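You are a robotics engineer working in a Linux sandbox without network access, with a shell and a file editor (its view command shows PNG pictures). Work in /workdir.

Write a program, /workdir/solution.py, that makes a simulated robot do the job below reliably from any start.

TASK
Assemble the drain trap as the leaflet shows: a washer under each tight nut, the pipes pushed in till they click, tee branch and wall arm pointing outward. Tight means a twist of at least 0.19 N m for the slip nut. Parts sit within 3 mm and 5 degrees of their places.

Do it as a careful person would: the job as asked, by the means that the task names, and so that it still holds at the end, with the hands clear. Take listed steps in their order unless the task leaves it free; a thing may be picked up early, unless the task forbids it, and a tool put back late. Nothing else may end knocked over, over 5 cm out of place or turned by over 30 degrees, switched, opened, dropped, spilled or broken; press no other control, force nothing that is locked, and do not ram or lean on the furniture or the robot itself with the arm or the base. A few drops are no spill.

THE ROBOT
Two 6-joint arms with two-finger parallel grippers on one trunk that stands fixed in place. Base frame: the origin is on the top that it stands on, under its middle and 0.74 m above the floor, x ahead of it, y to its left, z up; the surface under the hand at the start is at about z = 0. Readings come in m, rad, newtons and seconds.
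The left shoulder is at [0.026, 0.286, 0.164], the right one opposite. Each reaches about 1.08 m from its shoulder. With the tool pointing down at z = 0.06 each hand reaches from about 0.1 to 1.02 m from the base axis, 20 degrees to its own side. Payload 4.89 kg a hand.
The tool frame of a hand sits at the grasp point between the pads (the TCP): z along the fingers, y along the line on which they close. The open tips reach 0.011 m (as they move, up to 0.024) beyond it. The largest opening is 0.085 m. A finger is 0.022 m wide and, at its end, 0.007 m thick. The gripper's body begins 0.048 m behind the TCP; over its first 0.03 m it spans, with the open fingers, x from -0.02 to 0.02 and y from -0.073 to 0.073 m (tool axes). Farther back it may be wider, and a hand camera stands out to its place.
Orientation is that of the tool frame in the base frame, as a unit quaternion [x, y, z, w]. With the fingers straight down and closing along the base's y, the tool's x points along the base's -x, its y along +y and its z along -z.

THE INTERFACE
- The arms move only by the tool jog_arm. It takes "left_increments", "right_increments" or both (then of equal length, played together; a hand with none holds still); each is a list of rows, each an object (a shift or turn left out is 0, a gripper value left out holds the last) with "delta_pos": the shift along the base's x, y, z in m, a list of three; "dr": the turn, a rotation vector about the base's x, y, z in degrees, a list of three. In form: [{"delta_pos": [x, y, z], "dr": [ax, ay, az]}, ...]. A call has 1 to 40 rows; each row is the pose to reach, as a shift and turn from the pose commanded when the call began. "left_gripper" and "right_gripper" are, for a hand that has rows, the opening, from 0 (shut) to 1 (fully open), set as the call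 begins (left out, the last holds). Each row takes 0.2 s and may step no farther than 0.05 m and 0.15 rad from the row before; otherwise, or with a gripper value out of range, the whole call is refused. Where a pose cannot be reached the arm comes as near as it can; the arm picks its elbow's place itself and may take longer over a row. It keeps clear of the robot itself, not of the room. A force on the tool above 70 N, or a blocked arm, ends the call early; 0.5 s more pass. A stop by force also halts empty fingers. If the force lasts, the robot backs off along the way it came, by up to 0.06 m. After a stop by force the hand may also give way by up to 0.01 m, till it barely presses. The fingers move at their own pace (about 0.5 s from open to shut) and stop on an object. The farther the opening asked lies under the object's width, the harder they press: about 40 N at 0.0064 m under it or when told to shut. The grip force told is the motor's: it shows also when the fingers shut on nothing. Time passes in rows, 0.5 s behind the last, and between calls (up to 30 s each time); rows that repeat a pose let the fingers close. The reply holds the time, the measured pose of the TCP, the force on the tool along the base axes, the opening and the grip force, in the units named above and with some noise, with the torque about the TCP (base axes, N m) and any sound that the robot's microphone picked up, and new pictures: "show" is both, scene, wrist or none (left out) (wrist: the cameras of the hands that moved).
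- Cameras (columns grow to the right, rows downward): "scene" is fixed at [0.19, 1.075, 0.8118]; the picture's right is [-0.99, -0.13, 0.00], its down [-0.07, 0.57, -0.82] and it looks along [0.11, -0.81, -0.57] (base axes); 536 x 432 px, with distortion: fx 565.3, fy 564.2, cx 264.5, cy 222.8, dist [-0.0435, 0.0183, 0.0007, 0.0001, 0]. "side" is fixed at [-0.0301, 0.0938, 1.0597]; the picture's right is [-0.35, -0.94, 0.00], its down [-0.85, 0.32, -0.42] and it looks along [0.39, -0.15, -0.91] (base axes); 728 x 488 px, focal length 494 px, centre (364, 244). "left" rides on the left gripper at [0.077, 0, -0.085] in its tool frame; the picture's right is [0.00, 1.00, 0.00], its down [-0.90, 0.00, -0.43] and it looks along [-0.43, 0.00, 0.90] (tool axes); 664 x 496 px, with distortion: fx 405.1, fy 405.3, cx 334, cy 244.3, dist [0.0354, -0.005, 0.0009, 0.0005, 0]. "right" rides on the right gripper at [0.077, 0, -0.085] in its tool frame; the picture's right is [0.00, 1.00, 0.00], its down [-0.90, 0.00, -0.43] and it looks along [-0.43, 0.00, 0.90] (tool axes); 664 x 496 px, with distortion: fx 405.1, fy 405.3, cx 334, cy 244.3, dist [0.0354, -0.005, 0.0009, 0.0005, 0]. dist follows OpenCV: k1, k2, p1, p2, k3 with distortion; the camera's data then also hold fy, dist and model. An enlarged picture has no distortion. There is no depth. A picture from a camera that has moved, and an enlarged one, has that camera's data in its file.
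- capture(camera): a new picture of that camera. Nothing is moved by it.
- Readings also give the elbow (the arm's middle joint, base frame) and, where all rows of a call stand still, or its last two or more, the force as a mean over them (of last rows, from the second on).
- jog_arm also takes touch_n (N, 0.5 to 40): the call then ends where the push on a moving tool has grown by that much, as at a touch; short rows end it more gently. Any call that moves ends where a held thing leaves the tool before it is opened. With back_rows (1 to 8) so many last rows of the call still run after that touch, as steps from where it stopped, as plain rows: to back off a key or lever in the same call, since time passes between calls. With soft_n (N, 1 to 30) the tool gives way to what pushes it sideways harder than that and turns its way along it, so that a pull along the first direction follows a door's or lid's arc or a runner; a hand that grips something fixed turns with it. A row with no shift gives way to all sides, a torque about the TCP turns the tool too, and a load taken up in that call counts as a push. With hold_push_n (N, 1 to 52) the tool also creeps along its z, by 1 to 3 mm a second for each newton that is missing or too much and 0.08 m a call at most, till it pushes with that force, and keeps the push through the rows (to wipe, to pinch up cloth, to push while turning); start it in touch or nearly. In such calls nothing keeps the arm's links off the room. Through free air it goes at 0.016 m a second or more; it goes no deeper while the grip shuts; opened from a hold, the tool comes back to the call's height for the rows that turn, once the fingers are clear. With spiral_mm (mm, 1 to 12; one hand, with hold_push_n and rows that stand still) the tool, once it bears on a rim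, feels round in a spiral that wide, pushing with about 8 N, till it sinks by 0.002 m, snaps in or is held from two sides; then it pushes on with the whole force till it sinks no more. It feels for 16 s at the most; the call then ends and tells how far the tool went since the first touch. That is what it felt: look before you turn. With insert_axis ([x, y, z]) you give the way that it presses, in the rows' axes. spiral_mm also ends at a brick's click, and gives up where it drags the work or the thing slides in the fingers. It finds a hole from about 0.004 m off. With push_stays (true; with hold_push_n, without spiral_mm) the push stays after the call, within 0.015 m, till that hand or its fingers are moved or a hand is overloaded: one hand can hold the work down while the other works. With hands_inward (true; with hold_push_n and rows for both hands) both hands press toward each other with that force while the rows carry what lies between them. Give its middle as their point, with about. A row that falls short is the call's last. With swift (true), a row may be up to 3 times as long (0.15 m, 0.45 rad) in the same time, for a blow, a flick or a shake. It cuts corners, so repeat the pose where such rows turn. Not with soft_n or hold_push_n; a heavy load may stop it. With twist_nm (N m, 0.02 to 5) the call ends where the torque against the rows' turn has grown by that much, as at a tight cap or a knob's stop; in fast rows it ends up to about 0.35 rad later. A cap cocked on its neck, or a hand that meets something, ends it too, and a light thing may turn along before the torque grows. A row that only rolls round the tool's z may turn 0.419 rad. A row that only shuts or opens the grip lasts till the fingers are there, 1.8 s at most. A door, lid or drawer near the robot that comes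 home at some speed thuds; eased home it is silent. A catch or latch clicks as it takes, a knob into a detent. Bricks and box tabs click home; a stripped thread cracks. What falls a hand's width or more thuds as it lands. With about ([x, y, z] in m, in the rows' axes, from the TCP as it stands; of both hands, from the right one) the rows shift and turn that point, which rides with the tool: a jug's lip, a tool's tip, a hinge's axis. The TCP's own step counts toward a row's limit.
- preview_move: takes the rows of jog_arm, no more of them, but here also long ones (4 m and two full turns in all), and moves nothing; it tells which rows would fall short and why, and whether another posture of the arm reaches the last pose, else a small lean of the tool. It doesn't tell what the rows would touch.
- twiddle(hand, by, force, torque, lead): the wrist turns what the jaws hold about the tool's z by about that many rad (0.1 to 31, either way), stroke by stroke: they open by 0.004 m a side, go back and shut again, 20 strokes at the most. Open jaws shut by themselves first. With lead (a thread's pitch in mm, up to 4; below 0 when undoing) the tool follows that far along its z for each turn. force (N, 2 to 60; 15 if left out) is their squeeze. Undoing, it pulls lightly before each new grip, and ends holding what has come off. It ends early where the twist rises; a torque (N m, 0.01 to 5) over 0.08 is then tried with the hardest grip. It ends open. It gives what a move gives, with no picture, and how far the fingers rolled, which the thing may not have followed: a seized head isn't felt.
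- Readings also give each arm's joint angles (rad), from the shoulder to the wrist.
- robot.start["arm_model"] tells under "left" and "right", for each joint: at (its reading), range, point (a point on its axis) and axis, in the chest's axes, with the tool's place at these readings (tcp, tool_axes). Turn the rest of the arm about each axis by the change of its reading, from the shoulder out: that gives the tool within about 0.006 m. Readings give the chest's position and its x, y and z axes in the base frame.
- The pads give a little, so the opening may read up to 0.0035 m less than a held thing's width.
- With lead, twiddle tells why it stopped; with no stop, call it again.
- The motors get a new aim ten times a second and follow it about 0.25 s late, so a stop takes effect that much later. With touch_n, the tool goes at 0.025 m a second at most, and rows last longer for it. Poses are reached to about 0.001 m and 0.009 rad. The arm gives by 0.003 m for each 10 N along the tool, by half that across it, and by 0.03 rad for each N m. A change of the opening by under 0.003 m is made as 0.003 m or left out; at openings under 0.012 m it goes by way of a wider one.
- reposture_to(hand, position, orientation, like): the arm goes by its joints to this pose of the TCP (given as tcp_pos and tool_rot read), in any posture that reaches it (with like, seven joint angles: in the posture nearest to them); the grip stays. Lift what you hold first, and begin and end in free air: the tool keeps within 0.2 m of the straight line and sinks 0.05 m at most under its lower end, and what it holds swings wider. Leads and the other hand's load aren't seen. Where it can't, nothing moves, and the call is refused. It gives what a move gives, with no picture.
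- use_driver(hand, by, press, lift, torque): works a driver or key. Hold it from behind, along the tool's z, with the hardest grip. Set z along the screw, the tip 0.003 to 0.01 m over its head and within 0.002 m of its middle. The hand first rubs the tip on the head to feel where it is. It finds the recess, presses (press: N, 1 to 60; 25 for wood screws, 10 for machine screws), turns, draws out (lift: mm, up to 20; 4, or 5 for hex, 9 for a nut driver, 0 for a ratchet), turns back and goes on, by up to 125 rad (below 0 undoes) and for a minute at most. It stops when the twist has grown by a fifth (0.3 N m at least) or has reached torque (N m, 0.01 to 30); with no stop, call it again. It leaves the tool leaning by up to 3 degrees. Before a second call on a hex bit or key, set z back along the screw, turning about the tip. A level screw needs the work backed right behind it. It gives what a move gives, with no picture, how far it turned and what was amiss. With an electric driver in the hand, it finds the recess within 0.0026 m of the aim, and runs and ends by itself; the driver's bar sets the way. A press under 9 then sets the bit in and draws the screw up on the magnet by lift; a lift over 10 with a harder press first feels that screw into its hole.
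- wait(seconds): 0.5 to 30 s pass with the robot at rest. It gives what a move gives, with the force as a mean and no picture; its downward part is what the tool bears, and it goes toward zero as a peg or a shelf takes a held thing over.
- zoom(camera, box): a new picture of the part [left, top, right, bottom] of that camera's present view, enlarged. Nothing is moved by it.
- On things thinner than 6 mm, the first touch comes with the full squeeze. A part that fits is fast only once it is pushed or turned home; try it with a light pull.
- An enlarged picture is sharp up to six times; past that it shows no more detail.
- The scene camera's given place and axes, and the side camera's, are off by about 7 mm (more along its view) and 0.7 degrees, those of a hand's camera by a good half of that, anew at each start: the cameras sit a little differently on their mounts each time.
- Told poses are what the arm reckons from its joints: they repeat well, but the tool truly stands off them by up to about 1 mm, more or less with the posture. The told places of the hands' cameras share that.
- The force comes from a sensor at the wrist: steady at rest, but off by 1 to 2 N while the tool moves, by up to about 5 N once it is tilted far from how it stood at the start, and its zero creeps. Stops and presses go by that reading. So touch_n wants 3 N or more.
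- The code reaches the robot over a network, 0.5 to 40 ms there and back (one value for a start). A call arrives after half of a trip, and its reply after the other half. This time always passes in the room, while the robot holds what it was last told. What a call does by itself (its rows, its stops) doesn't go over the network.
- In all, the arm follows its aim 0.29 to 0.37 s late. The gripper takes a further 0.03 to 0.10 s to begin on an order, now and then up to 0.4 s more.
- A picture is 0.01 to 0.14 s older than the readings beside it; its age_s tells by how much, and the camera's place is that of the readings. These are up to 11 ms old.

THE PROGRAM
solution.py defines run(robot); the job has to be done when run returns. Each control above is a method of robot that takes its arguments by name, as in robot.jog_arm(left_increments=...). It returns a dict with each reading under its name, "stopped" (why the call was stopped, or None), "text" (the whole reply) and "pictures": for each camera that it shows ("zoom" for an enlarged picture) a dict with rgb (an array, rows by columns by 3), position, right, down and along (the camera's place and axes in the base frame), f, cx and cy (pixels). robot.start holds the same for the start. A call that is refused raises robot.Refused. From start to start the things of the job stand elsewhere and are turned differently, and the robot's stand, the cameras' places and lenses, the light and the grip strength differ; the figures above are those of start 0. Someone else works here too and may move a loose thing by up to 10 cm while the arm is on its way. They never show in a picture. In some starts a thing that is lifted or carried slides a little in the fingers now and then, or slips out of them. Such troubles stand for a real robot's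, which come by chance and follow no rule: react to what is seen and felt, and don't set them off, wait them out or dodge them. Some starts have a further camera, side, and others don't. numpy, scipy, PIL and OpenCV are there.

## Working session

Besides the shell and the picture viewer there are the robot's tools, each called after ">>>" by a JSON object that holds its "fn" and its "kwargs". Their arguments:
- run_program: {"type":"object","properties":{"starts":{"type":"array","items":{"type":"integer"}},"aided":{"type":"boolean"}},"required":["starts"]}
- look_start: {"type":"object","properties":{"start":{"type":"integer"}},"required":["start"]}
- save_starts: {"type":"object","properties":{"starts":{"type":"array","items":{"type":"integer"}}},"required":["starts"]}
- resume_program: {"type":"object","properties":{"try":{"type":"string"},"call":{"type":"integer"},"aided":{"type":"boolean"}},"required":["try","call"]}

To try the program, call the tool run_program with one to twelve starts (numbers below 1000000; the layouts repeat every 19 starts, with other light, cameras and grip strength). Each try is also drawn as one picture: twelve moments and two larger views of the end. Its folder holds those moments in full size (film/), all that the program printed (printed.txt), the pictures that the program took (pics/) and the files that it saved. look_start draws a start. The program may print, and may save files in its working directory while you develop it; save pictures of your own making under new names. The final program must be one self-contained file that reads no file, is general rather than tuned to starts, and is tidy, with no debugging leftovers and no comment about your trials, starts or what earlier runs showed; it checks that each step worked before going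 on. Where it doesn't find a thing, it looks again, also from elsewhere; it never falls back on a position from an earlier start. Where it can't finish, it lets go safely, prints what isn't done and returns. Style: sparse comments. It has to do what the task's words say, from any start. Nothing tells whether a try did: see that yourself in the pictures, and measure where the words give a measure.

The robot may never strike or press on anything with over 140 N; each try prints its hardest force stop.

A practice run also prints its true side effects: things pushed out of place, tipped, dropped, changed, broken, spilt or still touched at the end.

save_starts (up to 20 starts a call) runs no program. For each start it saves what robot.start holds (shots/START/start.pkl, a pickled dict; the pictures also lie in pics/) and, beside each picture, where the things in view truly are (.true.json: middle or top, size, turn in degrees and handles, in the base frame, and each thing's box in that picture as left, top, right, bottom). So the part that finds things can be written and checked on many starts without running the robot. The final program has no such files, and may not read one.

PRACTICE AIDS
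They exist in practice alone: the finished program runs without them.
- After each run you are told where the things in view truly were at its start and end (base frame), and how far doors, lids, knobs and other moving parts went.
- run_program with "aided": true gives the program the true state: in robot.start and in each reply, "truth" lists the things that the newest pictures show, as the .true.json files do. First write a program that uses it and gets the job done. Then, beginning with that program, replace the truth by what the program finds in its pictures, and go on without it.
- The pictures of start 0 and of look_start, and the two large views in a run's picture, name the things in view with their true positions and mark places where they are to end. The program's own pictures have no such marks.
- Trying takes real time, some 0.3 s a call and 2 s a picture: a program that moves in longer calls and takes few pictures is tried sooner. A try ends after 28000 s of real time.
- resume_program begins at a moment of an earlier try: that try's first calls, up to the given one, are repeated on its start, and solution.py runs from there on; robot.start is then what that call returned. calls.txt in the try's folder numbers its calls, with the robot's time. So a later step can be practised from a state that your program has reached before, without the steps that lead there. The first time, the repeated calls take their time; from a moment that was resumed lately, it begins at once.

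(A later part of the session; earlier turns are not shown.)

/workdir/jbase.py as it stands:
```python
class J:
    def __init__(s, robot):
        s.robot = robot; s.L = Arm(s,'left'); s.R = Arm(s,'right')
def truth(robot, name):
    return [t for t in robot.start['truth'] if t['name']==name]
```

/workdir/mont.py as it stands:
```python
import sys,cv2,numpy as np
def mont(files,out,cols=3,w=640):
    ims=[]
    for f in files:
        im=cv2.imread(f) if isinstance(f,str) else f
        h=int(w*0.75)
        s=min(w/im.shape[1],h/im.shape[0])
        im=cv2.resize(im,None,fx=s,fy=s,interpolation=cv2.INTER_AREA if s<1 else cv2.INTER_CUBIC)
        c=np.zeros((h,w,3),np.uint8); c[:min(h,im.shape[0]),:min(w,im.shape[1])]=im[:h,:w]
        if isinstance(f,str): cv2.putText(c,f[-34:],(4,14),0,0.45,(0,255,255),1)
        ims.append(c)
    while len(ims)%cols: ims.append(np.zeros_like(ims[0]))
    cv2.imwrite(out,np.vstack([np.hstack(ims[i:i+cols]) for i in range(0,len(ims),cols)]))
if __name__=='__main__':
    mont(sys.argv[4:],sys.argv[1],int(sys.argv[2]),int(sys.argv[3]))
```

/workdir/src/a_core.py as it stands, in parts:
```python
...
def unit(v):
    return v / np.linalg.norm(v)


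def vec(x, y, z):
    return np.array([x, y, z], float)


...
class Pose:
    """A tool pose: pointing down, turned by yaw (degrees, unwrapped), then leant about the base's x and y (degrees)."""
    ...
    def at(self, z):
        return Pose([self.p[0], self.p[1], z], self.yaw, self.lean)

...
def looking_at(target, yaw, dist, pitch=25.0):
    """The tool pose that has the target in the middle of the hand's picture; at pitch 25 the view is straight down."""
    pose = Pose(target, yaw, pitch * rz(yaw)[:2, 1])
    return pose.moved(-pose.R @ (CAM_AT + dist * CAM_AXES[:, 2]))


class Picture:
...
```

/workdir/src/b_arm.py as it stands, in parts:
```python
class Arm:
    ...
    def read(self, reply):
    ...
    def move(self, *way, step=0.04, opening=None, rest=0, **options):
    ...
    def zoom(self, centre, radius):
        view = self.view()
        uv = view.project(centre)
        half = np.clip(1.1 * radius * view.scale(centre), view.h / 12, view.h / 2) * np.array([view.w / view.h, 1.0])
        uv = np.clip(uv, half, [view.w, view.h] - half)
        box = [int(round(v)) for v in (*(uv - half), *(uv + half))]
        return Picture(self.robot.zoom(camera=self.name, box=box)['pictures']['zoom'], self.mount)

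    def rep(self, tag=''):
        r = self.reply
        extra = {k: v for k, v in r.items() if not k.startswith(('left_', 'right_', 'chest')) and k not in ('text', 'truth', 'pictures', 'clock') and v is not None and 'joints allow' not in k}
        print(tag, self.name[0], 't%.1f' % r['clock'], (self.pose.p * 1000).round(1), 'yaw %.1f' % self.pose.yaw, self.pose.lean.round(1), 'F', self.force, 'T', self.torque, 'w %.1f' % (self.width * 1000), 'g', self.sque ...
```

View /workdir/m1.png

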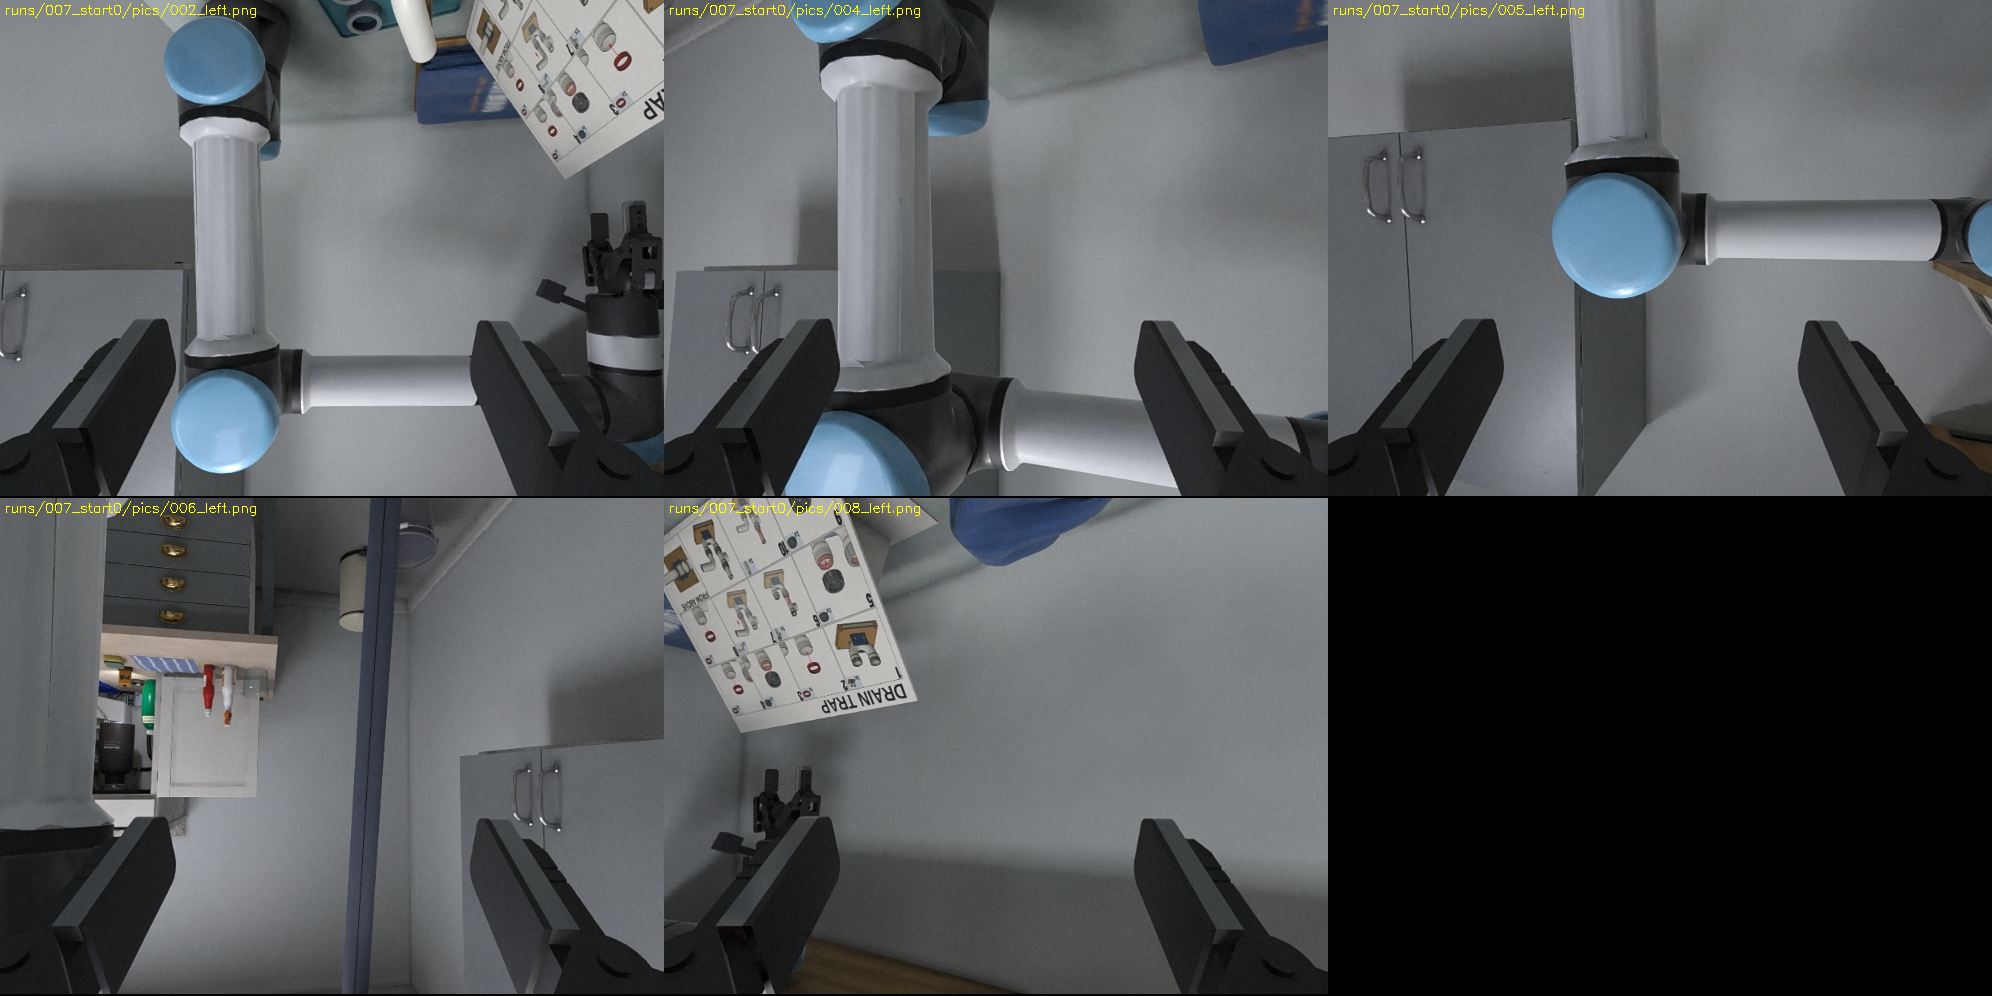

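```bash
cd /workdir; cat > tools.py <<'E'
import json,sys,glob,os,pickle
import numpy as np, cv2
exec(open('/workdir/src/a_core.py').read())
def load(f, mount=None):
    d=json.load(open(f.replace('.png','.json'))); d['rgb']=cv2.imread(f.replace('.json','.png'))[:,:,::-1].copy()
    return Picture(d, mount)
def ray(p,uv):
    n=(np.array(uv,float)-p.c)/p.f
    if p.dist is not None:
        n=cv2.undistortPoints(np.array([[uv]],float),np.array([[p.f[0],0,p.c[0]],[0,p.f[1],p.c[1]],[0,0,1]]),p.dist)[0,0]
    return unit(p.R@np.array([*n,1]))
def tri(*obs):
    A=np.zeros((3,3));b=np.zeros(3)
    for p,uv in obs:
        d=ray(p,uv);M=np.eye(3)-np.outer(d,d);A+=M;b+=M@p.p
    return np.linalg.solve(A,b)
def onplane(p,uv,ax,val):
    d=ray(p,uv); return p.p+d*(val-p.p[ax])/d[ax]
E
python3 -c "
from tools import *
P='runs/007_start0/pics/'
a,b,c,d=[load(P+f'00{i}_left.png') for i in (2,4,5,6)]
print('handle',tri((a,(22,292)),(b,(775-664,292)),(c,(1418-1328,152)),(d,(527,768-498))))
print('corner',tri((a,(182,269)),(c,(1571-1328,119))), onplane(a,(182,269),1,-0.535),onplane(c,(1571-1328,119),1,-0.535))
print('far corner',tri((b,(677-664,271)),(d,(460,756-498))))
print('back corner',tri((b,(1000-664,272)),(c,(1646-1328,170))))
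# mast
s=load('shots/17/pics/000_scene.png');print(s.p)
print([onplane(d,uv,1,0.0).round(3) for uv in ((386,10),(372,200),(356,490))])
s=load('shots/10/pics/000_side.png');print(s.p)
k=728/640
print([onplane(s,(u*k,(v-960)*k),1,0.0).round(3) for u,v in ((470,1176),(470,1190),(478,1235))])
s=load('shots/12/pics/000_side.png');print(s.p)
print([onplane(s,((u-1280)*k,(v-960)*k),1,0.0).round(3) for u,v in ((1685,1178),(1685,1192),(1690,1225),(1720,1170),(1757,1010))])
s=load('shots/17/pics/000_scene.png');k=536/596
print([onplane(s,((u-640)*k,v*k),1,0.0).round(3) for u,v in ((1000,310),(1100,97),(1110,40),(1060,45),(1095,5))])
print([onplane(s,((u-640)*k,v*k),2,0.68).round(3) for u,v in ((645,125),(930,3))], [onplane(s,((u-640)*k,v*k),0,0.53).round(3) for u,v in ((645,138),(945,3))])
"

```

```text
handle [-0.39967785 -0.46051782  0.45699429]
corner [-0.10141785 -0.51783786  0.41095952] [-0.11332614 -0.535       0.41084479] [-0.11020825 -0.535       0.40680156]
far corner [-0.86972999 -0.51098352  0.41316102]
back corner [-0.16153213 -0.97917006  0.43406744]
[-0.5194  0.9138  1.2824]
[array([-0.019,  0.   ,  0.207]), array([-0.073,  0.   ,  0.392]), array([-0.153,  0.   ,  0.738])]
[0.259  0.8246 0.3443]
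[array([0.077, 0.   , 0.105]), array([0.075, 0.   , 0.081]), array([0.055, 0.   , 0.001])]
[0.5198 1.0381 0.5443]
[array([0.067, 0.   , 0.114]), array([0.065, 0.   , 0.083]), array([0.05 , 0.   , 0.006]), array([-0.01 ,  0.   ,  0.124]), array([-0.061,  0.   ,  0.442])]
[array([-0.008,  0.   ,  0.11 ]), array([-0.156,  0.   ,  0.752]), array([-0.154,  0.   ,  0.853]), array([-0.069,  0.   ,  0.82 ]), array([-0.119,  0.   ,  0.9  ])]
[array([0.493, 0.471, 0.68 ]), array([ 0.435, -0.284,  0.68 ])] [array([0.53 , 0.463, 0.634]), array([ 0.53 , -0.47 ,  0.599])]
```

```bash
cd /workdir; cat >> jbase.py <<'E'
def prepare(j):
    for a in (j.L, j.R):
        up = a.pose.at(max(0.33,a.pose.p[2]))
        way = [up, Pose([0.38, a.side*0.3, 0.34])]
        if a.pose.p[1]*a.side>0.5: way.insert(1,Pose([0.42,a.side*0.55,0.34]))
        a.move(*way); a.rep()
    a=j.R
    print(a.move(Pose([0.36,-0.12,0.36]), Pose([0.27,-0.08,0.55]), Pose([0.25,-0.05,0.78],0,[30,-30]))); a.rep('park'); print(a.joints, a.reply['right_elbow'])
E
cat > e7.py <<'E'
def run(robot):
    j = J(robot); a = j.L
    prepare(j)
    t = truth(robot,'clamped trap bend')[0]; T = vec(*t['centre'][:2],0.118)
    for y in (0.22,-0.3,-0.03):
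        print(a.move(looking_at([0.28,y,0],0 if y>0 else -60,0.45),rest=1,show='wrist')); a.rep()
    for yaw,d,pitch in ((0,0.22,25),(-90,0.22,0),(-180,0.22,0),(90,0.22,0),(0,0.25,-10),(0,0.32,35)):
        print(a.move(looking_at(T,yaw,d,pitch),rest=2,show='wrist')); a.rep()
        a.zoom(T,0.075)
E
cat src/a_core.py src/b_arm.py jbase.py e7.py > solution.py
```

```text
(no output)
```

>>> {"fn": "run_program", "kwargs": {"starts": [0,1,4,9,12], "aided": true}}

```text
start 0: the program ran to its end; ended at 44 s after 19 calls; force stops 0; side effects: none; picture: runs/008_start0/film.png
truly, at the start (base frame, m): clamped trap bend middle [0.221, -0.011, 0.059], turned -31.0 degrees; slip washer middle [0.251, 0.341, 0.009], turned -92.0 degrees; slip washer middle [0.248, 0.269, 0.009], turned -92.0 degrees; slip washer middle [0.245, 0.197, 0.009], turned -92.0 degrees; slip nut middle [0.228, -0.259, 0.014], turned -78.0 degrees; slip nut middle [0.245, -0.337, 0.014], turned -78.0 degrees; baffle tee middle [0.343, 0.299, 0.059], turned -92.0 degrees; wall arm middle [0.334, -0.306, 0.059], turned -78.0 degrees; slip nut middle [0.261, -0.414, 0.014], turned -78.0 degrees; tailpiece middle [0.338, 0.195, 0.047], turned -92.0 degrees; blue work t-shirt middle [0.527, 0.099, 0.04], its own corners (two of the hem, then the upper outer ends) [[0.41, 0.109, 0.002], [0.538, 0.117, 0.002], [0.426, -0.005, 0.002], [0.454, 0.169, 0.001]], the middle of its top edge [0.661, 0.075, 0.005], 13% lying open; drain trap leaflet middle [0.525, -0.3, 0.133], turned -90.0 degrees; slip washer tray middle [0.296, 0.267, 0.015], turned -92.0 degrees; folded work t-shirt middle [0.529, -0.671, 0.037], turned -89.0 degrees; folded work t-shirt middle [0.546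, -0.666, 0.017], turned -91.0 degrees; shirt board middle [0.535, -0.667, 0.004], turned -90.0 degrees
truly, at the end (base frame, m): clamped trap bend middle [0.221, -0.011, 0.059], turned -31.0 degrees; slip washer middle [0.251, 0.341, 0.009], turned -92.0 degrees; slip washer middle [0.248, 0.269, 0.009], turned -92.0 degrees; slip washer middle [0.245, 0.197, 0.009], turned -92.0 degrees; slip nut middle [0.228, -0.259, 0.014], turned -78.0 degrees; slip nut middle [0.245, -0.337, 0.014], turned -78.0 degrees; baffle tee middle [0.343, 0.299, 0.059], turned -92.0 degrees; wall arm middle [0.334, -0.306, 0.059], turned -78.0 degrees; slip nut middle [0.261, -0.414, 0.014], turned -78.0 degrees; tailpiece middle [0.338, 0.195, 0.047], turned -92.0 degrees; grinding chamber leaflet middle [0.629, -0.115, 0.813], turned -90.0 degrees; blue work t-shirt middle [0.527, 0.099, 0.04], its own corners (two of the hem, then the upper outer ends) [[0.41, 0.109, 0.002], [0.538, 0.117, 0.002], [0.426, -0.005, 0.002], [0.454, 0.169, 0.001]], the middle of its top edge [0.661, 0.075, 0.005], 13% lying open; slip washer tray middle [0.296, 0.267, 0.015], turned -92.0 degrees; drain trap leaflet middle [0.525, -0.3, 0.133], turned -90.0 degrees; slip nut tray middle [0.288, -0.328, 0.038], turned -78.0 degrees
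 l t2.1 [379.4 299.6 339.9] yaw 0.0 [-0.2 -0.2] F [-0.1  0.   0.4] T [ 0.01 -0.01  0.  ] w 85.1 g 0.0 {}
 r t4.2 [ 379.6 -300.2  340.2] yaw -0.0 [-0.2 -0.2] F [ 1.2  0.1 -0.7] T [-0.03  0.16  0.  ] w 85.1 g 0.2 {}
True
park r t8.5 [249.8 -50.1 780. ] yaw 0.0 [ 30.1 -29.8] F [ 1.2 -0.2 -1.2] T [ 0.11 -0.01  0.07] w 85.1 g 0.0 {}
[ 0.756 -0.199  0.     0.853  1.393  1.548  0.764] [-0.006, -0.4718, 0.5809]
True
 l t10.2 [311.  220.1 341.1] yaw -0.0 [ 0.2 25. ] F [0.4 0.8 0.3] T [-0.11  0.04  0.03] w 85.1 g 0.0 {}
False
 l t13.5 [ 297.4 -240.7  339.5] yaw -50.5 [18.3 14.4] F [ 0.5 -1.3 -0.4] T [ 0.18  0.08 -0.01] w 85.1 g 0.0 {'left hand out of reach, approached as far as the arm can': 'row 12 (row 12: joint 3 at its end (1 is at the shoulder); short by 0.008 m and 0.017 rad)'}
True
 l t15.5 [295.2 -55.5 340.1] yaw -60.0 [21.9 12.7] F [ 0.1 -1.1 -0.6] T [ 0.15  0.02 -0.02] w 85.1 g 0.2 {}
True
 l t19.2 [253.7 -11.5 228.6] yaw -0.0 [-0.2 25. ] F [0.4 0.5 0.6] T [-0.07  0.02  0.01] w 85.1 g 0.0 {}
True
 l t23.7 [220.8   6.1 231.5] yaw -90.2 [-0.  -0.2] F [-0.2  0.   0.3] T [-0.01 -0.04 -0.01] w 85.1 g 0.1 {}
True
 l t27.6 [239.1 -10.9 232.2] yaw -180.2 [ 0. -0.] F [ 0.3  0.6 -0.1] T [-0.13  0.05  0.  ] w 85.1 g 0.1 {}
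True
 l t37.4 [221.3 -27.3 231.4] yaw 90.0 [ 0.1 -0.2] F [0.1 0.  0.5] T [-0.02  0.02 -0.02] w 85.1 g 0.1 {}
True
 l t41.6 [166.5 -11.3 251.3] yaw 0.2 [ 0.  -9.9] F [ 0.1 -0.1  0.3] T [0.   0.01 0.  ] w 85.1 g 0.2 {}
True
 l t44.1 [288.7 -11.  320.6] yaw 0.1 [-0.  34.9] F [0.  0.7 0.5] T [-0.1  -0.03  0.03] w 85.1 g 0.1 {}

start 1: the program ran to its end; ended at 43 s after 19 calls; force stops 0; side effects: none; picture: runs/008_start1/film.png
truly, at the start (base frame, m): clamped trap bend middle [0.304, -0.002, 0.059], turned 84.0 degrees; slip washer middle [0.225, 0.329, 0.009], turned -92.0 degrees; slip washer middle [0.222, 0.257, 0.009], turned -92.0 degrees; slip washer middle [0.22, 0.185, 0.009], turned -92.0 degrees; slip nut middle [0.214, -0.226, 0.014], turned -77.0 degrees; slip nut middle [0.231, -0.303, 0.014], turned -77.0 degrees; baffle tee middle [0.316, 0.288, 0.059], turned -92.0 degrees; wall arm middle [0.32, -0.271, 0.059], turned -77.0 degrees; slip nut middle [0.248, -0.38, 0.014], turned -77.0 degrees; tailpiece middle [0.313, 0.184, 0.047], turned -92.0 degrees; drain trap leaflet middle [0.52, -0.297, 0.133], turned -92.0 degrees; blue work t-shirt middle [0.527, 0.099, 0.04], its own corners (two of the hem, then the upper outer ends) [[0.41, 0.109, 0.002], [0.538, 0.117, 0.002], [0.426, -0.005, 0.002], [0.454, 0.169, 0.001]], the middle of its top edge [0.661, 0.075, 0.005], 13% lying open; folded work t-shirt middle [0.529, -0.671, 0.037], turned -89.0 degrees; folded work t-shirt middle [0.546, -0.666, 0.017], turned -91.0 degrees; slip washer tray middle [0.27, 0.256, 0.015], turned -92.0 degrees; disposer motor leaflet middle [0.629, 0.345, 0.813], turned -90.0 degrees
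truly, at the end (base frame, m): clamped trap bend middle [0.304, -0.002, 0.059], turned 84.0 degrees; slip washer middle [0.225, 0.329, 0.009], turned -92.0 degrees; slip washer middle [0.222, 0.257, 0.009], turned -92.0 degrees; slip washer middle [0.22, 0.185, 0.009], turned -92.0 degrees; slip nut middle [0.214, -0.226, 0.014], turned -77.0 degrees; slip nut middle [0.231, -0.303, 0.014], turned -77.0 degrees; baffle tee middle [0.316, 0.288, 0.059], turned -92.0 degrees; wall arm middle [0.32, -0.271, 0.059], turned -77.0 degrees; slip nut middle [0.248, -0.38, 0.014], turned -77.0 degrees; tailpiece middle [0.313, 0.184, 0.047], turned -92.0 degrees; blue work t-shirt middle [0.527, 0.099, 0.04], its own corners (two of the hem, then the upper outer ends) [[0.41, 0.109, 0.002], [0.538, 0.117, 0.002], [0.426, -0.005, 0.002], [0.454, 0.169, 0.001]], the middle of its top edge [0.661, 0.075, 0.005], 13% lying open; grinding chamber leaflet middle [0.629, -0.115, 0.813], turned -90.0 degrees; drain trap leaflet middle [0.52, -0.297, 0.133], turned -92.0 degrees; slip washer tray middle [0.27, 0.256, 0.015], turned -92.0 degrees; slip nut tray middle [0.274, -0.293, 0.038], turned -77.0 degrees
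 l t1.9 [380.3 299.5 339.9] yaw 0.0 [-0.1 -0.2] F [0.4 0.5 0. ] T [-0.04  0.04  0.  ] w 85.1 g 0.1 {}
 r t4.1 [ 379.9 -300.4  339.8] yaw 0.1 [-0.2 -0.3] F [0.3 0.2 0.1] T [ 0.01  0.01 -0.02] w 85.1 g 0.1 {}
True
park r t8.3 [250.  -50.2 780.8] yaw 0.0 [ 30.2 -29.5] F [ 0.4  0.5 -0.5] T [ 0.01 -0.03 -0.07] w 85.1 g 0.1 {}
[ 0.749 -0.197  0.     0.848  1.388  1.539  0.761] [-0.006, -0.472, 0.5809]
True
 l t10.0 [310.4 220.2 340.4] yaw -0.1 [ 0.4 25.2] F [ 0.3  1.4 -1. ] T [-0.14  0.08  0.06] w 85.1 g 0.1 {}
False
 l t13.2 [ 297.3 -241.   340. ] yaw -50.7 [18.  14.8] F [0.1 0.3 0.6] T [-0.03 -0.04  0.02] w 85.1 g 0.1 {'left hand out of reach, approached as far as the arm can': 'row 12 (row 12: joint 3 at its end (1 is at the shoulder); short by 0.008 m and 0.017 rad)'}
True
 l t15.2 [295.2 -56.4 340.3] yaw -59.7 [21.6 12.5] F [-0.3  0.2  1.5] T [-0.09 -0.14  0.  ] w 85.1 g 0.1 {}
True
 l t18.8 [336.7  -2.  228.9] yaw -0.2 [ 0.1 25. ] F [ 0.1  1.2 -0.8] T [-0.12  0.03  0.08] w 85.1 g 0.1 {}
True
 l t23.3 [304.4  15.6 231.2] yaw -89.9 [ 0.3 -0.3] F [ 0.3  0.  -0.5] T [ 0.03  0.04 -0.02] w 85.1 g 0.0 {}
True
 l t27.2 [320.8  -1.7 231.8] yaw -180.0 [0.2 0.2] F [ 0.   0.3 -0.3] T [0.01 0.01 0.  ] w 85.1 g 0.0 {}
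True
 l t36.9 [303.7 -19.  231.9] yaw 90.0 [-0.1 -0.2] F [0.7 0.4 0. ] T [-0.02  0.1   0.01] w 85.1 g 0.1 {}
True
 l t40.9 [249.4  -1.6 251.6] yaw 0.1 [  0.  -10.3] F [0.1 0.2 0.1] T [0. 0. 0.] w 85.1 g 0.0 {}
True
 l t43.4 [371.9  -2.4 319.7] yaw 0.1 [ 0.1 35.2] F [ 0.1  1.7 -1.4] T [-0.19  0.11  0.15] w 85.1 g 0.0 {}

start 4: the program ran to its end; ended at 44 s after 19 calls; force stops 0; side effects: none; picture: runs/008_start4/film.png
truly, at the start (base frame, m): clamped trap bend middle [0.17, -0.09, 0.059], turned 1.0 degrees; slip washer middle [0.197, 0.277, 0.009], turned -89.0 degrees; slip washer middle [0.199, 0.205, 0.009], turned -89.0 degrees; slip washer middle [0.201, 0.133, 0.009], turned -89.0 degrees; slip nut middle [0.201, -0.289, 0.014], turned -86.0 degrees; slip nut middle [0.206, -0.368, 0.014], turned -86.0 degrees; baffle tee middle [0.291, 0.241, 0.059], turned -89.0 degrees; wall arm middle [0.299, -0.349, 0.059], turned -86.0 degrees; slip nut middle [0.212, -0.447, 0.014], turned -86.0 degrees; tailpiece middle [0.294, 0.138, 0.047], turned -89.0 degrees; drain trap leaflet middle [0.484, -0.338, 0.133], turned -92.0 degrees; blue work t-shirt middle [0.477, 0.048, 0.04], its own corners (two of the hem, then the upper outer ends) [[0.36, 0.058, 0.002], [0.488, 0.067, 0.002], [0.376, -0.056, 0.002], [0.404, 0.119, 0.001]], the middle of its top edge [0.611, 0.024, 0.005], 13% lying open; slip nut tray middle [0.25, -0.365, 0.038], turned -86.0 degrees
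truly, at the end (base frame, m): clamped trap bend middle [0.17, -0.09, 0.059], turned 1.0 degrees; slip washer middle [0.197, 0.277, 0.009], turned -89.0 degrees; slip washer middle [0.199, 0.205, 0.009], turned -89.0 degrees; slip washer middle [0.201, 0.133, 0.009], turned -89.0 degrees; slip nut middle [0.201, -0.289, 0.014], turned -86.0 degrees; slip nut middle [0.206, -0.368, 0.014], turned -86.0 degrees; baffle tee middle [0.291, 0.241, 0.059], turned -89.0 degrees; wall arm middle [0.299, -0.349, 0.059], turned -86.0 degrees; slip nut middle [0.212, -0.447, 0.014], turned -86.0 degrees; tailpiece middle [0.294, 0.138, 0.047], turned -89.0 degrees; grinding chamber leaflet middle [0.579, -0.165, 0.813], turned -90.0 degrees; blue work t-shirt middle [0.477, 0.048, 0.04], its own corners (two of the hem, then the upper outer ends) [[0.36, 0.058, 0.002], [0.488, 0.067, 0.002], [0.376, -0.056, 0.002], [0.404, 0.119, 0.001]], the middle of its top edge [0.611, 0.024, 0.005], 13% lying open; drain trap leaflet middle [0.484, -0.338, 0.133], turned -92.0 degrees; slip nut tray middle [0.25, -0.365, 0.038], turned -86.0 degrees; slip washer tray middle [0.247, 0.206, 0.015], turned -89.0 degrees
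 l t2.7 [379.8 300.  339.7] yaw 0.0 [-0.2 -0.2] F [-0.1  0.   0.3] T [0.01 0.   0.  ] w 85.2 g 0.1 {}
 r t4.0 [ 379.9 -299.9  339.9] yaw 0.0 [ 0.  -0.2] F [ 0.5 -0.1  0.3] T [0.03 0.07 0.01] w 85.2 g 0.0 {}
True
park r t8.2 [250.3 -49.9 780.1] yaw 0.2 [ 29.7 -29.5] F [-0.5 -0.9 -0.9] T [ 0.18 -0.16 -0.04] w 85.2 g 0.0 {}
[ 0.752 -0.192  0.     0.841  1.381  1.546  0.757] [-0.004, -0.4701, 0.5811]
True
 l t9.9 [310.6 220.4 341.2] yaw -0.0 [ 0.5 25. ] F [-0.9  0.8  0.8] T [-0.1  -0.12  0.05] w 85.2 g 0.1 {}
False
 l t13.2 [ 297.6 -240.8  339.5] yaw -50.5 [18.1 14.8] F [-1.3  0.5  0.9] T [-0.08 -0.2  -0.03] w 85.2 g 0.0 {'left hand out of reach, approached as far as the arm can': 'row 12 (row 12: joint 3 at its end (1 is at the shoulder); short by 0.008 m and 0.017 rad)'}
True
 l t15.2 [295.  -55.7 340.3] yaw -60.1 [21.7 12.5] F [-1.5  0.2  1.1] T [-0.08 -0.23 -0.05] w 85.2 g 0.0 {}
True
 l t18.8 [202.4 -90.3 228.3] yaw -0.0 [ 0.2 25.1] F [-0.9  0.3  1. ] T [-0.05 -0.14  0.02] w 85.2 g 0.1 {}
True
 l t23.4 [170.4 -72.9 232.1] yaw -90.2 [ 0. -0.] F [ 0.5 -0.1  0.3] T [0.02 0.07 0.  ] w 85.2 g 0.0 {}
True
 l t27.3 [187.  -89.9 231.4] yaw -179.8 [-0.2 -0. ] F [0.1 0.3 0.4] T [-0.04  0.02  0.  ] w 85.2 g 0.1 {}
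True
 l t37.1 [ 169.5 -107.2  231.2] yaw 89.8 [0.4 0.2] F [0.2 0.4 0. ] T [-0.05  0.03  0.01] w 85.2 g 0.0 {}
True
 l t41.2 [115.8 -89.5 251.9] yaw 0.2 [-0.1 -9.9] F [ 0.9 -0.3 -0.3] T [0.06 0.12 0.01] w 85.2 g 0.1 {}
True
 l t43.7 [237.6 -90.3 320.1] yaw -0.1 [-0.3 35.2] F [-1.7  0.5  1.3] T [-0.07 -0.26  0.04] w 85.2 g 0.1 {}

start 9: the program ran to its end; ended at 44 s after 19 calls; force stops 0; side effects: none; picture: runs/008_start9/film.png
truly, at the start (base frame, m): clamped trap bend middle [0.273, 0.008, 0.059], turned 167.0 degrees; slip washer middle [0.228, 0.34, 0.009], turned -90.0 degrees; slip washer middle [0.228, 0.268, 0.009], turned -90.0 degrees; slip washer middle [0.228, 0.196, 0.009], turned -90.0 degrees; slip nut middle [0.241, -0.251, 0.014], turned -82.0 degrees; slip nut middle [0.252, -0.329, 0.014], turned -82.0 degrees; baffle tee middle [0.321, 0.301, 0.059], turned -90.0 degrees; wall arm middle [0.343, -0.304, 0.059], turned -82.0 degrees; slip nut middle [0.263, -0.408, 0.014], turned -82.0 degrees; tailpiece middle [0.321, 0.198, 0.047], turned -90.0 degrees; drain trap leaflet middle [0.53, -0.289, 0.133], turned -88.0 degrees; blue work t-shirt middle [0.527, 0.098, 0.04], its own corners (two of the hem, then the upper outer ends) [[0.41, 0.108, 0.002], [0.538, 0.117, 0.002], [0.426, -0.006, 0.002], [0.454, 0.169, 0.001]], the middle of its top edge [0.661, 0.074, 0.005], 13% lying open; slip washer tray middle [0.276, 0.268, 0.015], turned -90.0 degrees; folded work t-shirt middle [0.529, -0.671, 0.037], turned -89.0 degrees; folded work t-shirt middle [0.546, -0.666, 0.017], turned -91.0 degrees; shirt board middle [0.535, -0.667, 0.004], turned -90.0 degrees
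truly, at the end (base frame, m): clamped trap bend middle [0.273, 0.008, 0.059], turned 167.0 degrees; slip washer middle [0.228, 0.34, 0.009], turned -90.0 degrees; slip washer middle [0.228, 0.268, 0.009], turned -90.0 degrees; slip washer middle [0.228, 0.196, 0.009], turned -90.0 degrees; slip nut middle [0.241, -0.251, 0.014], turned -82.0 degrees; slip nut middle [0.252, -0.329, 0.014], turned -82.0 degrees; baffle tee middle [0.321, 0.301, 0.059], turned -90.0 degrees; wall arm middle [0.343, -0.304, 0.059], turned -82.0 degrees; slip nut middle [0.263, -0.408, 0.014], turned -82.0 degrees; tailpiece middle [0.321, 0.198, 0.047], turned -90.0 degrees; blue work t-shirt middle [0.527, 0.098, 0.04], its own corners (two of the hem, then the upper outer ends) [[0.41, 0.108, 0.002], [0.538, 0.117, 0.002], [0.426, -0.006, 0.002], [0.454, 0.169, 0.001]], the middle of its top edge [0.661, 0.074, 0.005], 13% lying open; grinding chamber leaflet middle [0.629, -0.115, 0.813], turned -90.0 degrees; slip washer tray middle [0.276, 0.268, 0.015], turned -90.0 degrees; drain trap leaflet middle [0.53, -0.289, 0.133], turned -88.0 degrees
 l t2.0 [379.8 300.  339.5] yaw 0.1 [ 0.  -0.1] F [ 0.3 -0.6  0.5] T [0.1  0.04 0.01] w 85.1 g 0.0 {'head pan, tilt': [-0.18, 1.091]}
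 r t4.6 [ 379.5 -299.8  339.9] yaw 0.0 [ 0.  -0.3] F [ 0.3  0.4 -0.3] T [-0.06  0.04  0.  ] w 85.1 g 0.0 {'head pan, tilt': [-0.18, 1.091]}
True
park r t8.8 [250.  -50.4 780.9] yaw -0.1 [ 30.  -29.8] F [ 0.4  0.3 -1.2] T [ 0.1  -0.03  0.02] w 85.1 g 0.1 {'head pan, tilt': [-0.18, 1.091]}
[ 0.754 -0.195  0.     0.846  1.388  1.55   0.764] [-0.005, -0.4711, 0.5809]
True
 l t10.4 [310.5 220.3 340.7] yaw -0.1 [ 0.  25.1] F [-0.5 -0.9  3.3] T [ 0.14 -0.25 -0.05] w 85.1 g 0.1 {'head pan, tilt': [-0.18, 1.091]}
False
 l t13.7 [ 297.3 -240.6  339.9] yaw -50.5 [17.9 14.7] F [-0.3 -2.6  2.4] T [ 0.25 -0.13 -0.1 ] w 85.1 g 0.0 {'left hand out of reach, approached as far as the arm can': 'row 12 (row 12: joint 3 at its end (1 is at the shoulder); short by 0.008 m and 0.017 rad)', 'head pan, tilt': [-0.18, 1.091]}
True
 l t15.6 [295.5 -56.5 340. ] yaw -59.9 [21.8 12.6] F [ 0.4 -3.7  2. ] T [ 0.38 -0.03 -0.09] w 85.1 g 0.2 {'head pan, tilt': [-0.18, 1.091]}
True
 l t19.2 [305.3   7.6 229.4] yaw -0.4 [ 0.2 25.1] F [-0.9 -1.2  3.7] T [ 0.16 -0.34 -0.04] w 85.1 g 0.1 {'head pan, tilt': [-0.18, 1.091]}
True
 l t23.6 [272.9  25.5 231.2] yaw -89.8 [-0.2 -0.1] F [-0.3 -0.5  0.3] T [ 0.07 -0.05  0.01] w 85.1 g 0.1 {'head pan, tilt': [-0.18, 1.091]}
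True
 l t27.5 [290.6   8.1 232. ] yaw -180.1 [-0.1  0.2] F [-0.4  0.7  1. ] T [-0.1  -0.06  0.03] w 85.1 g 0.0 {'head pan, tilt': [-0.18, 1.091]}
True
 l t37.1 [272.1  -9.5 232. ] yaw 89.8 [ 0.2 -0.2] F [-0.1  0.   0.3] T [-0.01 -0.02  0.01] w 85.1 g 0.1 {'head pan, tilt': [-0.18, 1.091]}
True
 l t41.2 [219.7   7.7 251.6] yaw 0.0 [  0.1 -10.1] F [ 0.6  0.1 -0.9] T [-0.02  0.07  0.  ] w 85.1 g 0.0 {'head pan, tilt': [-0.18, 1.091]}
True
 l t43.6 [340.7   8.2 319.9] yaw 0.1 [-0.3 35.2] F [-1.2 -2.2  4.4] T [ 0.26 -0.48 -0.16] w 85.1 g 0.0 {'head pan, tilt': [-0.18, 1.091]}

start 12: the program ran to its end; ended at 46 s after 19 calls; force stops 0; side effects: none; picture: runs/008_start12/film.png
truly, at the start (base frame, m): clamped trap bend middle [0.172, -0.064, 0.059], turned 61.0 degrees; slip washer middle [0.181, 0.276, 0.009], turned -91.0 degrees; slip washer middle [0.179, 0.204, 0.009], turned -91.0 degrees; slip washer middle [0.178, 0.132, 0.009], turned -91.0 degrees; slip nut middle [0.191, -0.275, 0.014], turned -84.0 degrees; slip nut middle [0.199, -0.354, 0.014], turned -84.0 degrees; baffle tee middle [0.273, 0.236, 0.059], turned -91.0 degrees; wall arm middle [0.291, -0.332, 0.059], turned -84.0 degrees; slip nut middle [0.208, -0.432, 0.014], turned -84.0 degrees; tailpiece middle [0.271, 0.132, 0.047], turned -91.0 degrees; blue work t-shirt middle [0.477, 0.049, 0.04], its own corners (two of the hem, then the upper outer ends) [[0.36, 0.059, 0.002], [0.488, 0.067, 0.002], [0.377, -0.055, 0.002], [0.404, 0.119, 0.001]], the middle of its top edge [0.611, 0.025, 0.005], 13% lying open; folded work t-shirt middle [0.479, -0.721, 0.037], turned -89.0 degrees; folded work t-shirt middle [0.496, -0.716, 0.017], turned -91.0 degrees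; shirt board middle [0.485, -0.717, 0.004], turned -90.0 degrees; drain trap leaflet middle [0.493, -0.334, 0.133], turned -93.0 degrees; slip washer tray middle [0.227, 0.203, 0.015], turned -91.0 degrees
truly, at the end (base frame, m): clamped trap bend middle [0.172, -0.064, 0.059], turned 61.0 degrees; slip washer middle [0.181, 0.276, 0.009], turned -91.0 degrees; slip washer middle [0.179, 0.204, 0.009], turned -91.0 degrees; slip washer middle [0.178, 0.132, 0.009], turned -91.0 degrees; slip nut middle [0.191, -0.275, 0.014], turned -84.0 degrees; slip nut middle [0.199, -0.354, 0.014], turned -84.0 degrees; baffle tee middle [0.273, 0.236, 0.059], turned -91.0 degrees; wall arm middle [0.291, -0.332, 0.059], turned -84.0 degrees; slip nut middle [0.208, -0.432, 0.014], turned -84.0 degrees; tailpiece middle [0.271, 0.132, 0.047], turned -91.0 degrees; grinding chamber leaflet middle [0.579, -0.165, 0.813], turned -90.0 degrees; blue work t-shirt middle [0.477, 0.049, 0.04], its own corners (two of the hem, then the upper outer ends) [[0.36, 0.059, 0.002], [0.488, 0.067, 0.002], [0.377, -0.055, 0.002], [0.404, 0.119, 0.001]], the middle of its top edge [0.611, 0.025, 0.005], 13% lying open; slip washer tray middle [0.227, 0.203, 0.015], turned -91.0 degrees; slip nut tray middle [0.243, -0.349, 0.038], turned -84.0 degrees; drain trap leaflet middle [0.493, -0.334, 0.133], turned -93.0 degrees
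 l t2.9 [379.9 299.5 340. ] yaw 0.1 [-0.2 -0.1] F [-0.1 -0.7  0.4] T [ 0.08 -0.03  0.  ] w 85.3 g 0.1 {'head pan, tilt': [-0.265, 1.133]}
 r t6.2 [ 379.1 -299.9  340. ] yaw 0.0 [-0.2 -0. ] F [ 0.2  0.1 -0.4] T [0.   0.03 0.  ] w 85.3 g 0.0 {'head pan, tilt': [-0.265, 1.133]}
True
park r t10.5 [250.4 -50.3 780.4] yaw 0.2 [ 30.3 -29.8] F [-1.3  1.   0.7] T [-0.14 -0.05 -0.12] w 85.3 g 0.0 {'head pan, tilt': [-0.265, 1.133]}
[ 0.749 -0.201  0.     0.855  1.396  1.541  0.756] [-0.0071, -0.473, 0.581]
True
 l t12.1 [310.7 220.5 340.2] yaw -0.5 [ 0.3 25.1] F [-1.3  0.3 -2.2] T [-0.01 -0.01  0.01] w 85.3 g 0.1 {'head pan, tilt': [-0.265, 1.133]}
False
 l t15.6 [ 297.5 -240.9  340. ] yaw -50.5 [18.  14.5] F [-1.4 -0.1 -2.4] T [ 0.12 -0.09 -0.08] w 85.3 g 0.1 {'left hand out of reach, approached as far as the arm can': 'row 12 (row 12: joint 3 at its end (1 is at the shoulder); short by 0.008 m and 0.017 rad)', 'head pan, tilt': [-0.265, 1.133]}
True
 l t17.8 [295.2 -56.2 340.6] yaw -60.0 [21.7 12.7] F [-2.3 -0.6 -2.3] T [ 0.19 -0.25 -0.16] w 85.3 g 0.1 {'head pan, tilt': [-0.265, 1.133]}
True
 l t21.4 [204.6 -63.7 228.3] yaw 0.1 [ 0.2 25. ] F [-0.5 -0.5 -1.5] T [ 0.09  0.02 -0.02] w 85.3 g 0.1 {'head pan, tilt': [-0.265, 1.133]}
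True
 l t26.0 [172.4 -46.6 231.4] yaw -89.8 [ 0. -0.] F [-0.2 -0.9  0.2] T [ 0.11 -0.01  0.01] w 85.3 g 0.1 {'head pan, tilt': [-0.265, 1.133]}
True
 l t29.9 [189.1 -64.4 231.9] yaw -180.1 [ 0.3 -0. ] F [-0.2  0.5  0.1] T [-0.09 -0.02  0.01] w 85.3 g 0.0 {'head pan, tilt': [-0.265, 1.133]}
True
 l t39.7 [172.1 -82.  231.3] yaw 89.8 [-0.1 -0.2] F [-0.5 -0.3  0.4] T [ 0.02 -0.05 -0.02] w 85.3 g 0.0 {'head pan, tilt': [-0.265, 1.133]}
True
 l t43.8 [118.2 -64.2 251.8] yaw 0.0 [  0.2 -10. ] F [ 0.9 -0.7 -0.4] T [0.08 0.13 0.02] w 85.3 g 0.1 {'head pan, tilt': [-0.265, 1.133]}
True
 l t46.4 [239.9 -63.9 320.2] yaw 0.1 [-0.3 34.9] F [-2.4  0.1 -3.1] T [ 0.04  0.03 -0.03] w 85.3 g 0.0 {'head pan, tilt': [-0.265, 1.133]}
```

```bash
cd /workdir; F=($(ls runs/008_start9/pics/*.png | grep -v 000_)); G=($(ls runs/008_start12/pics/*.png | grep -v 000_)); H=($(ls runs/008_start4/pics/*.png | grep -v 000_)); python3 mont.py m1.png 4 490 ${F[@]:0:3} ${F[4]} ${F[5]} ${F[6]} ${F[9]} ${F[10]} ${G[0]} ${G[1]} ${G[4]} ${G[8]} ${H[2]} ${H[9]} ${H[12]} ${H[14]}
```

```text
(no output)
```

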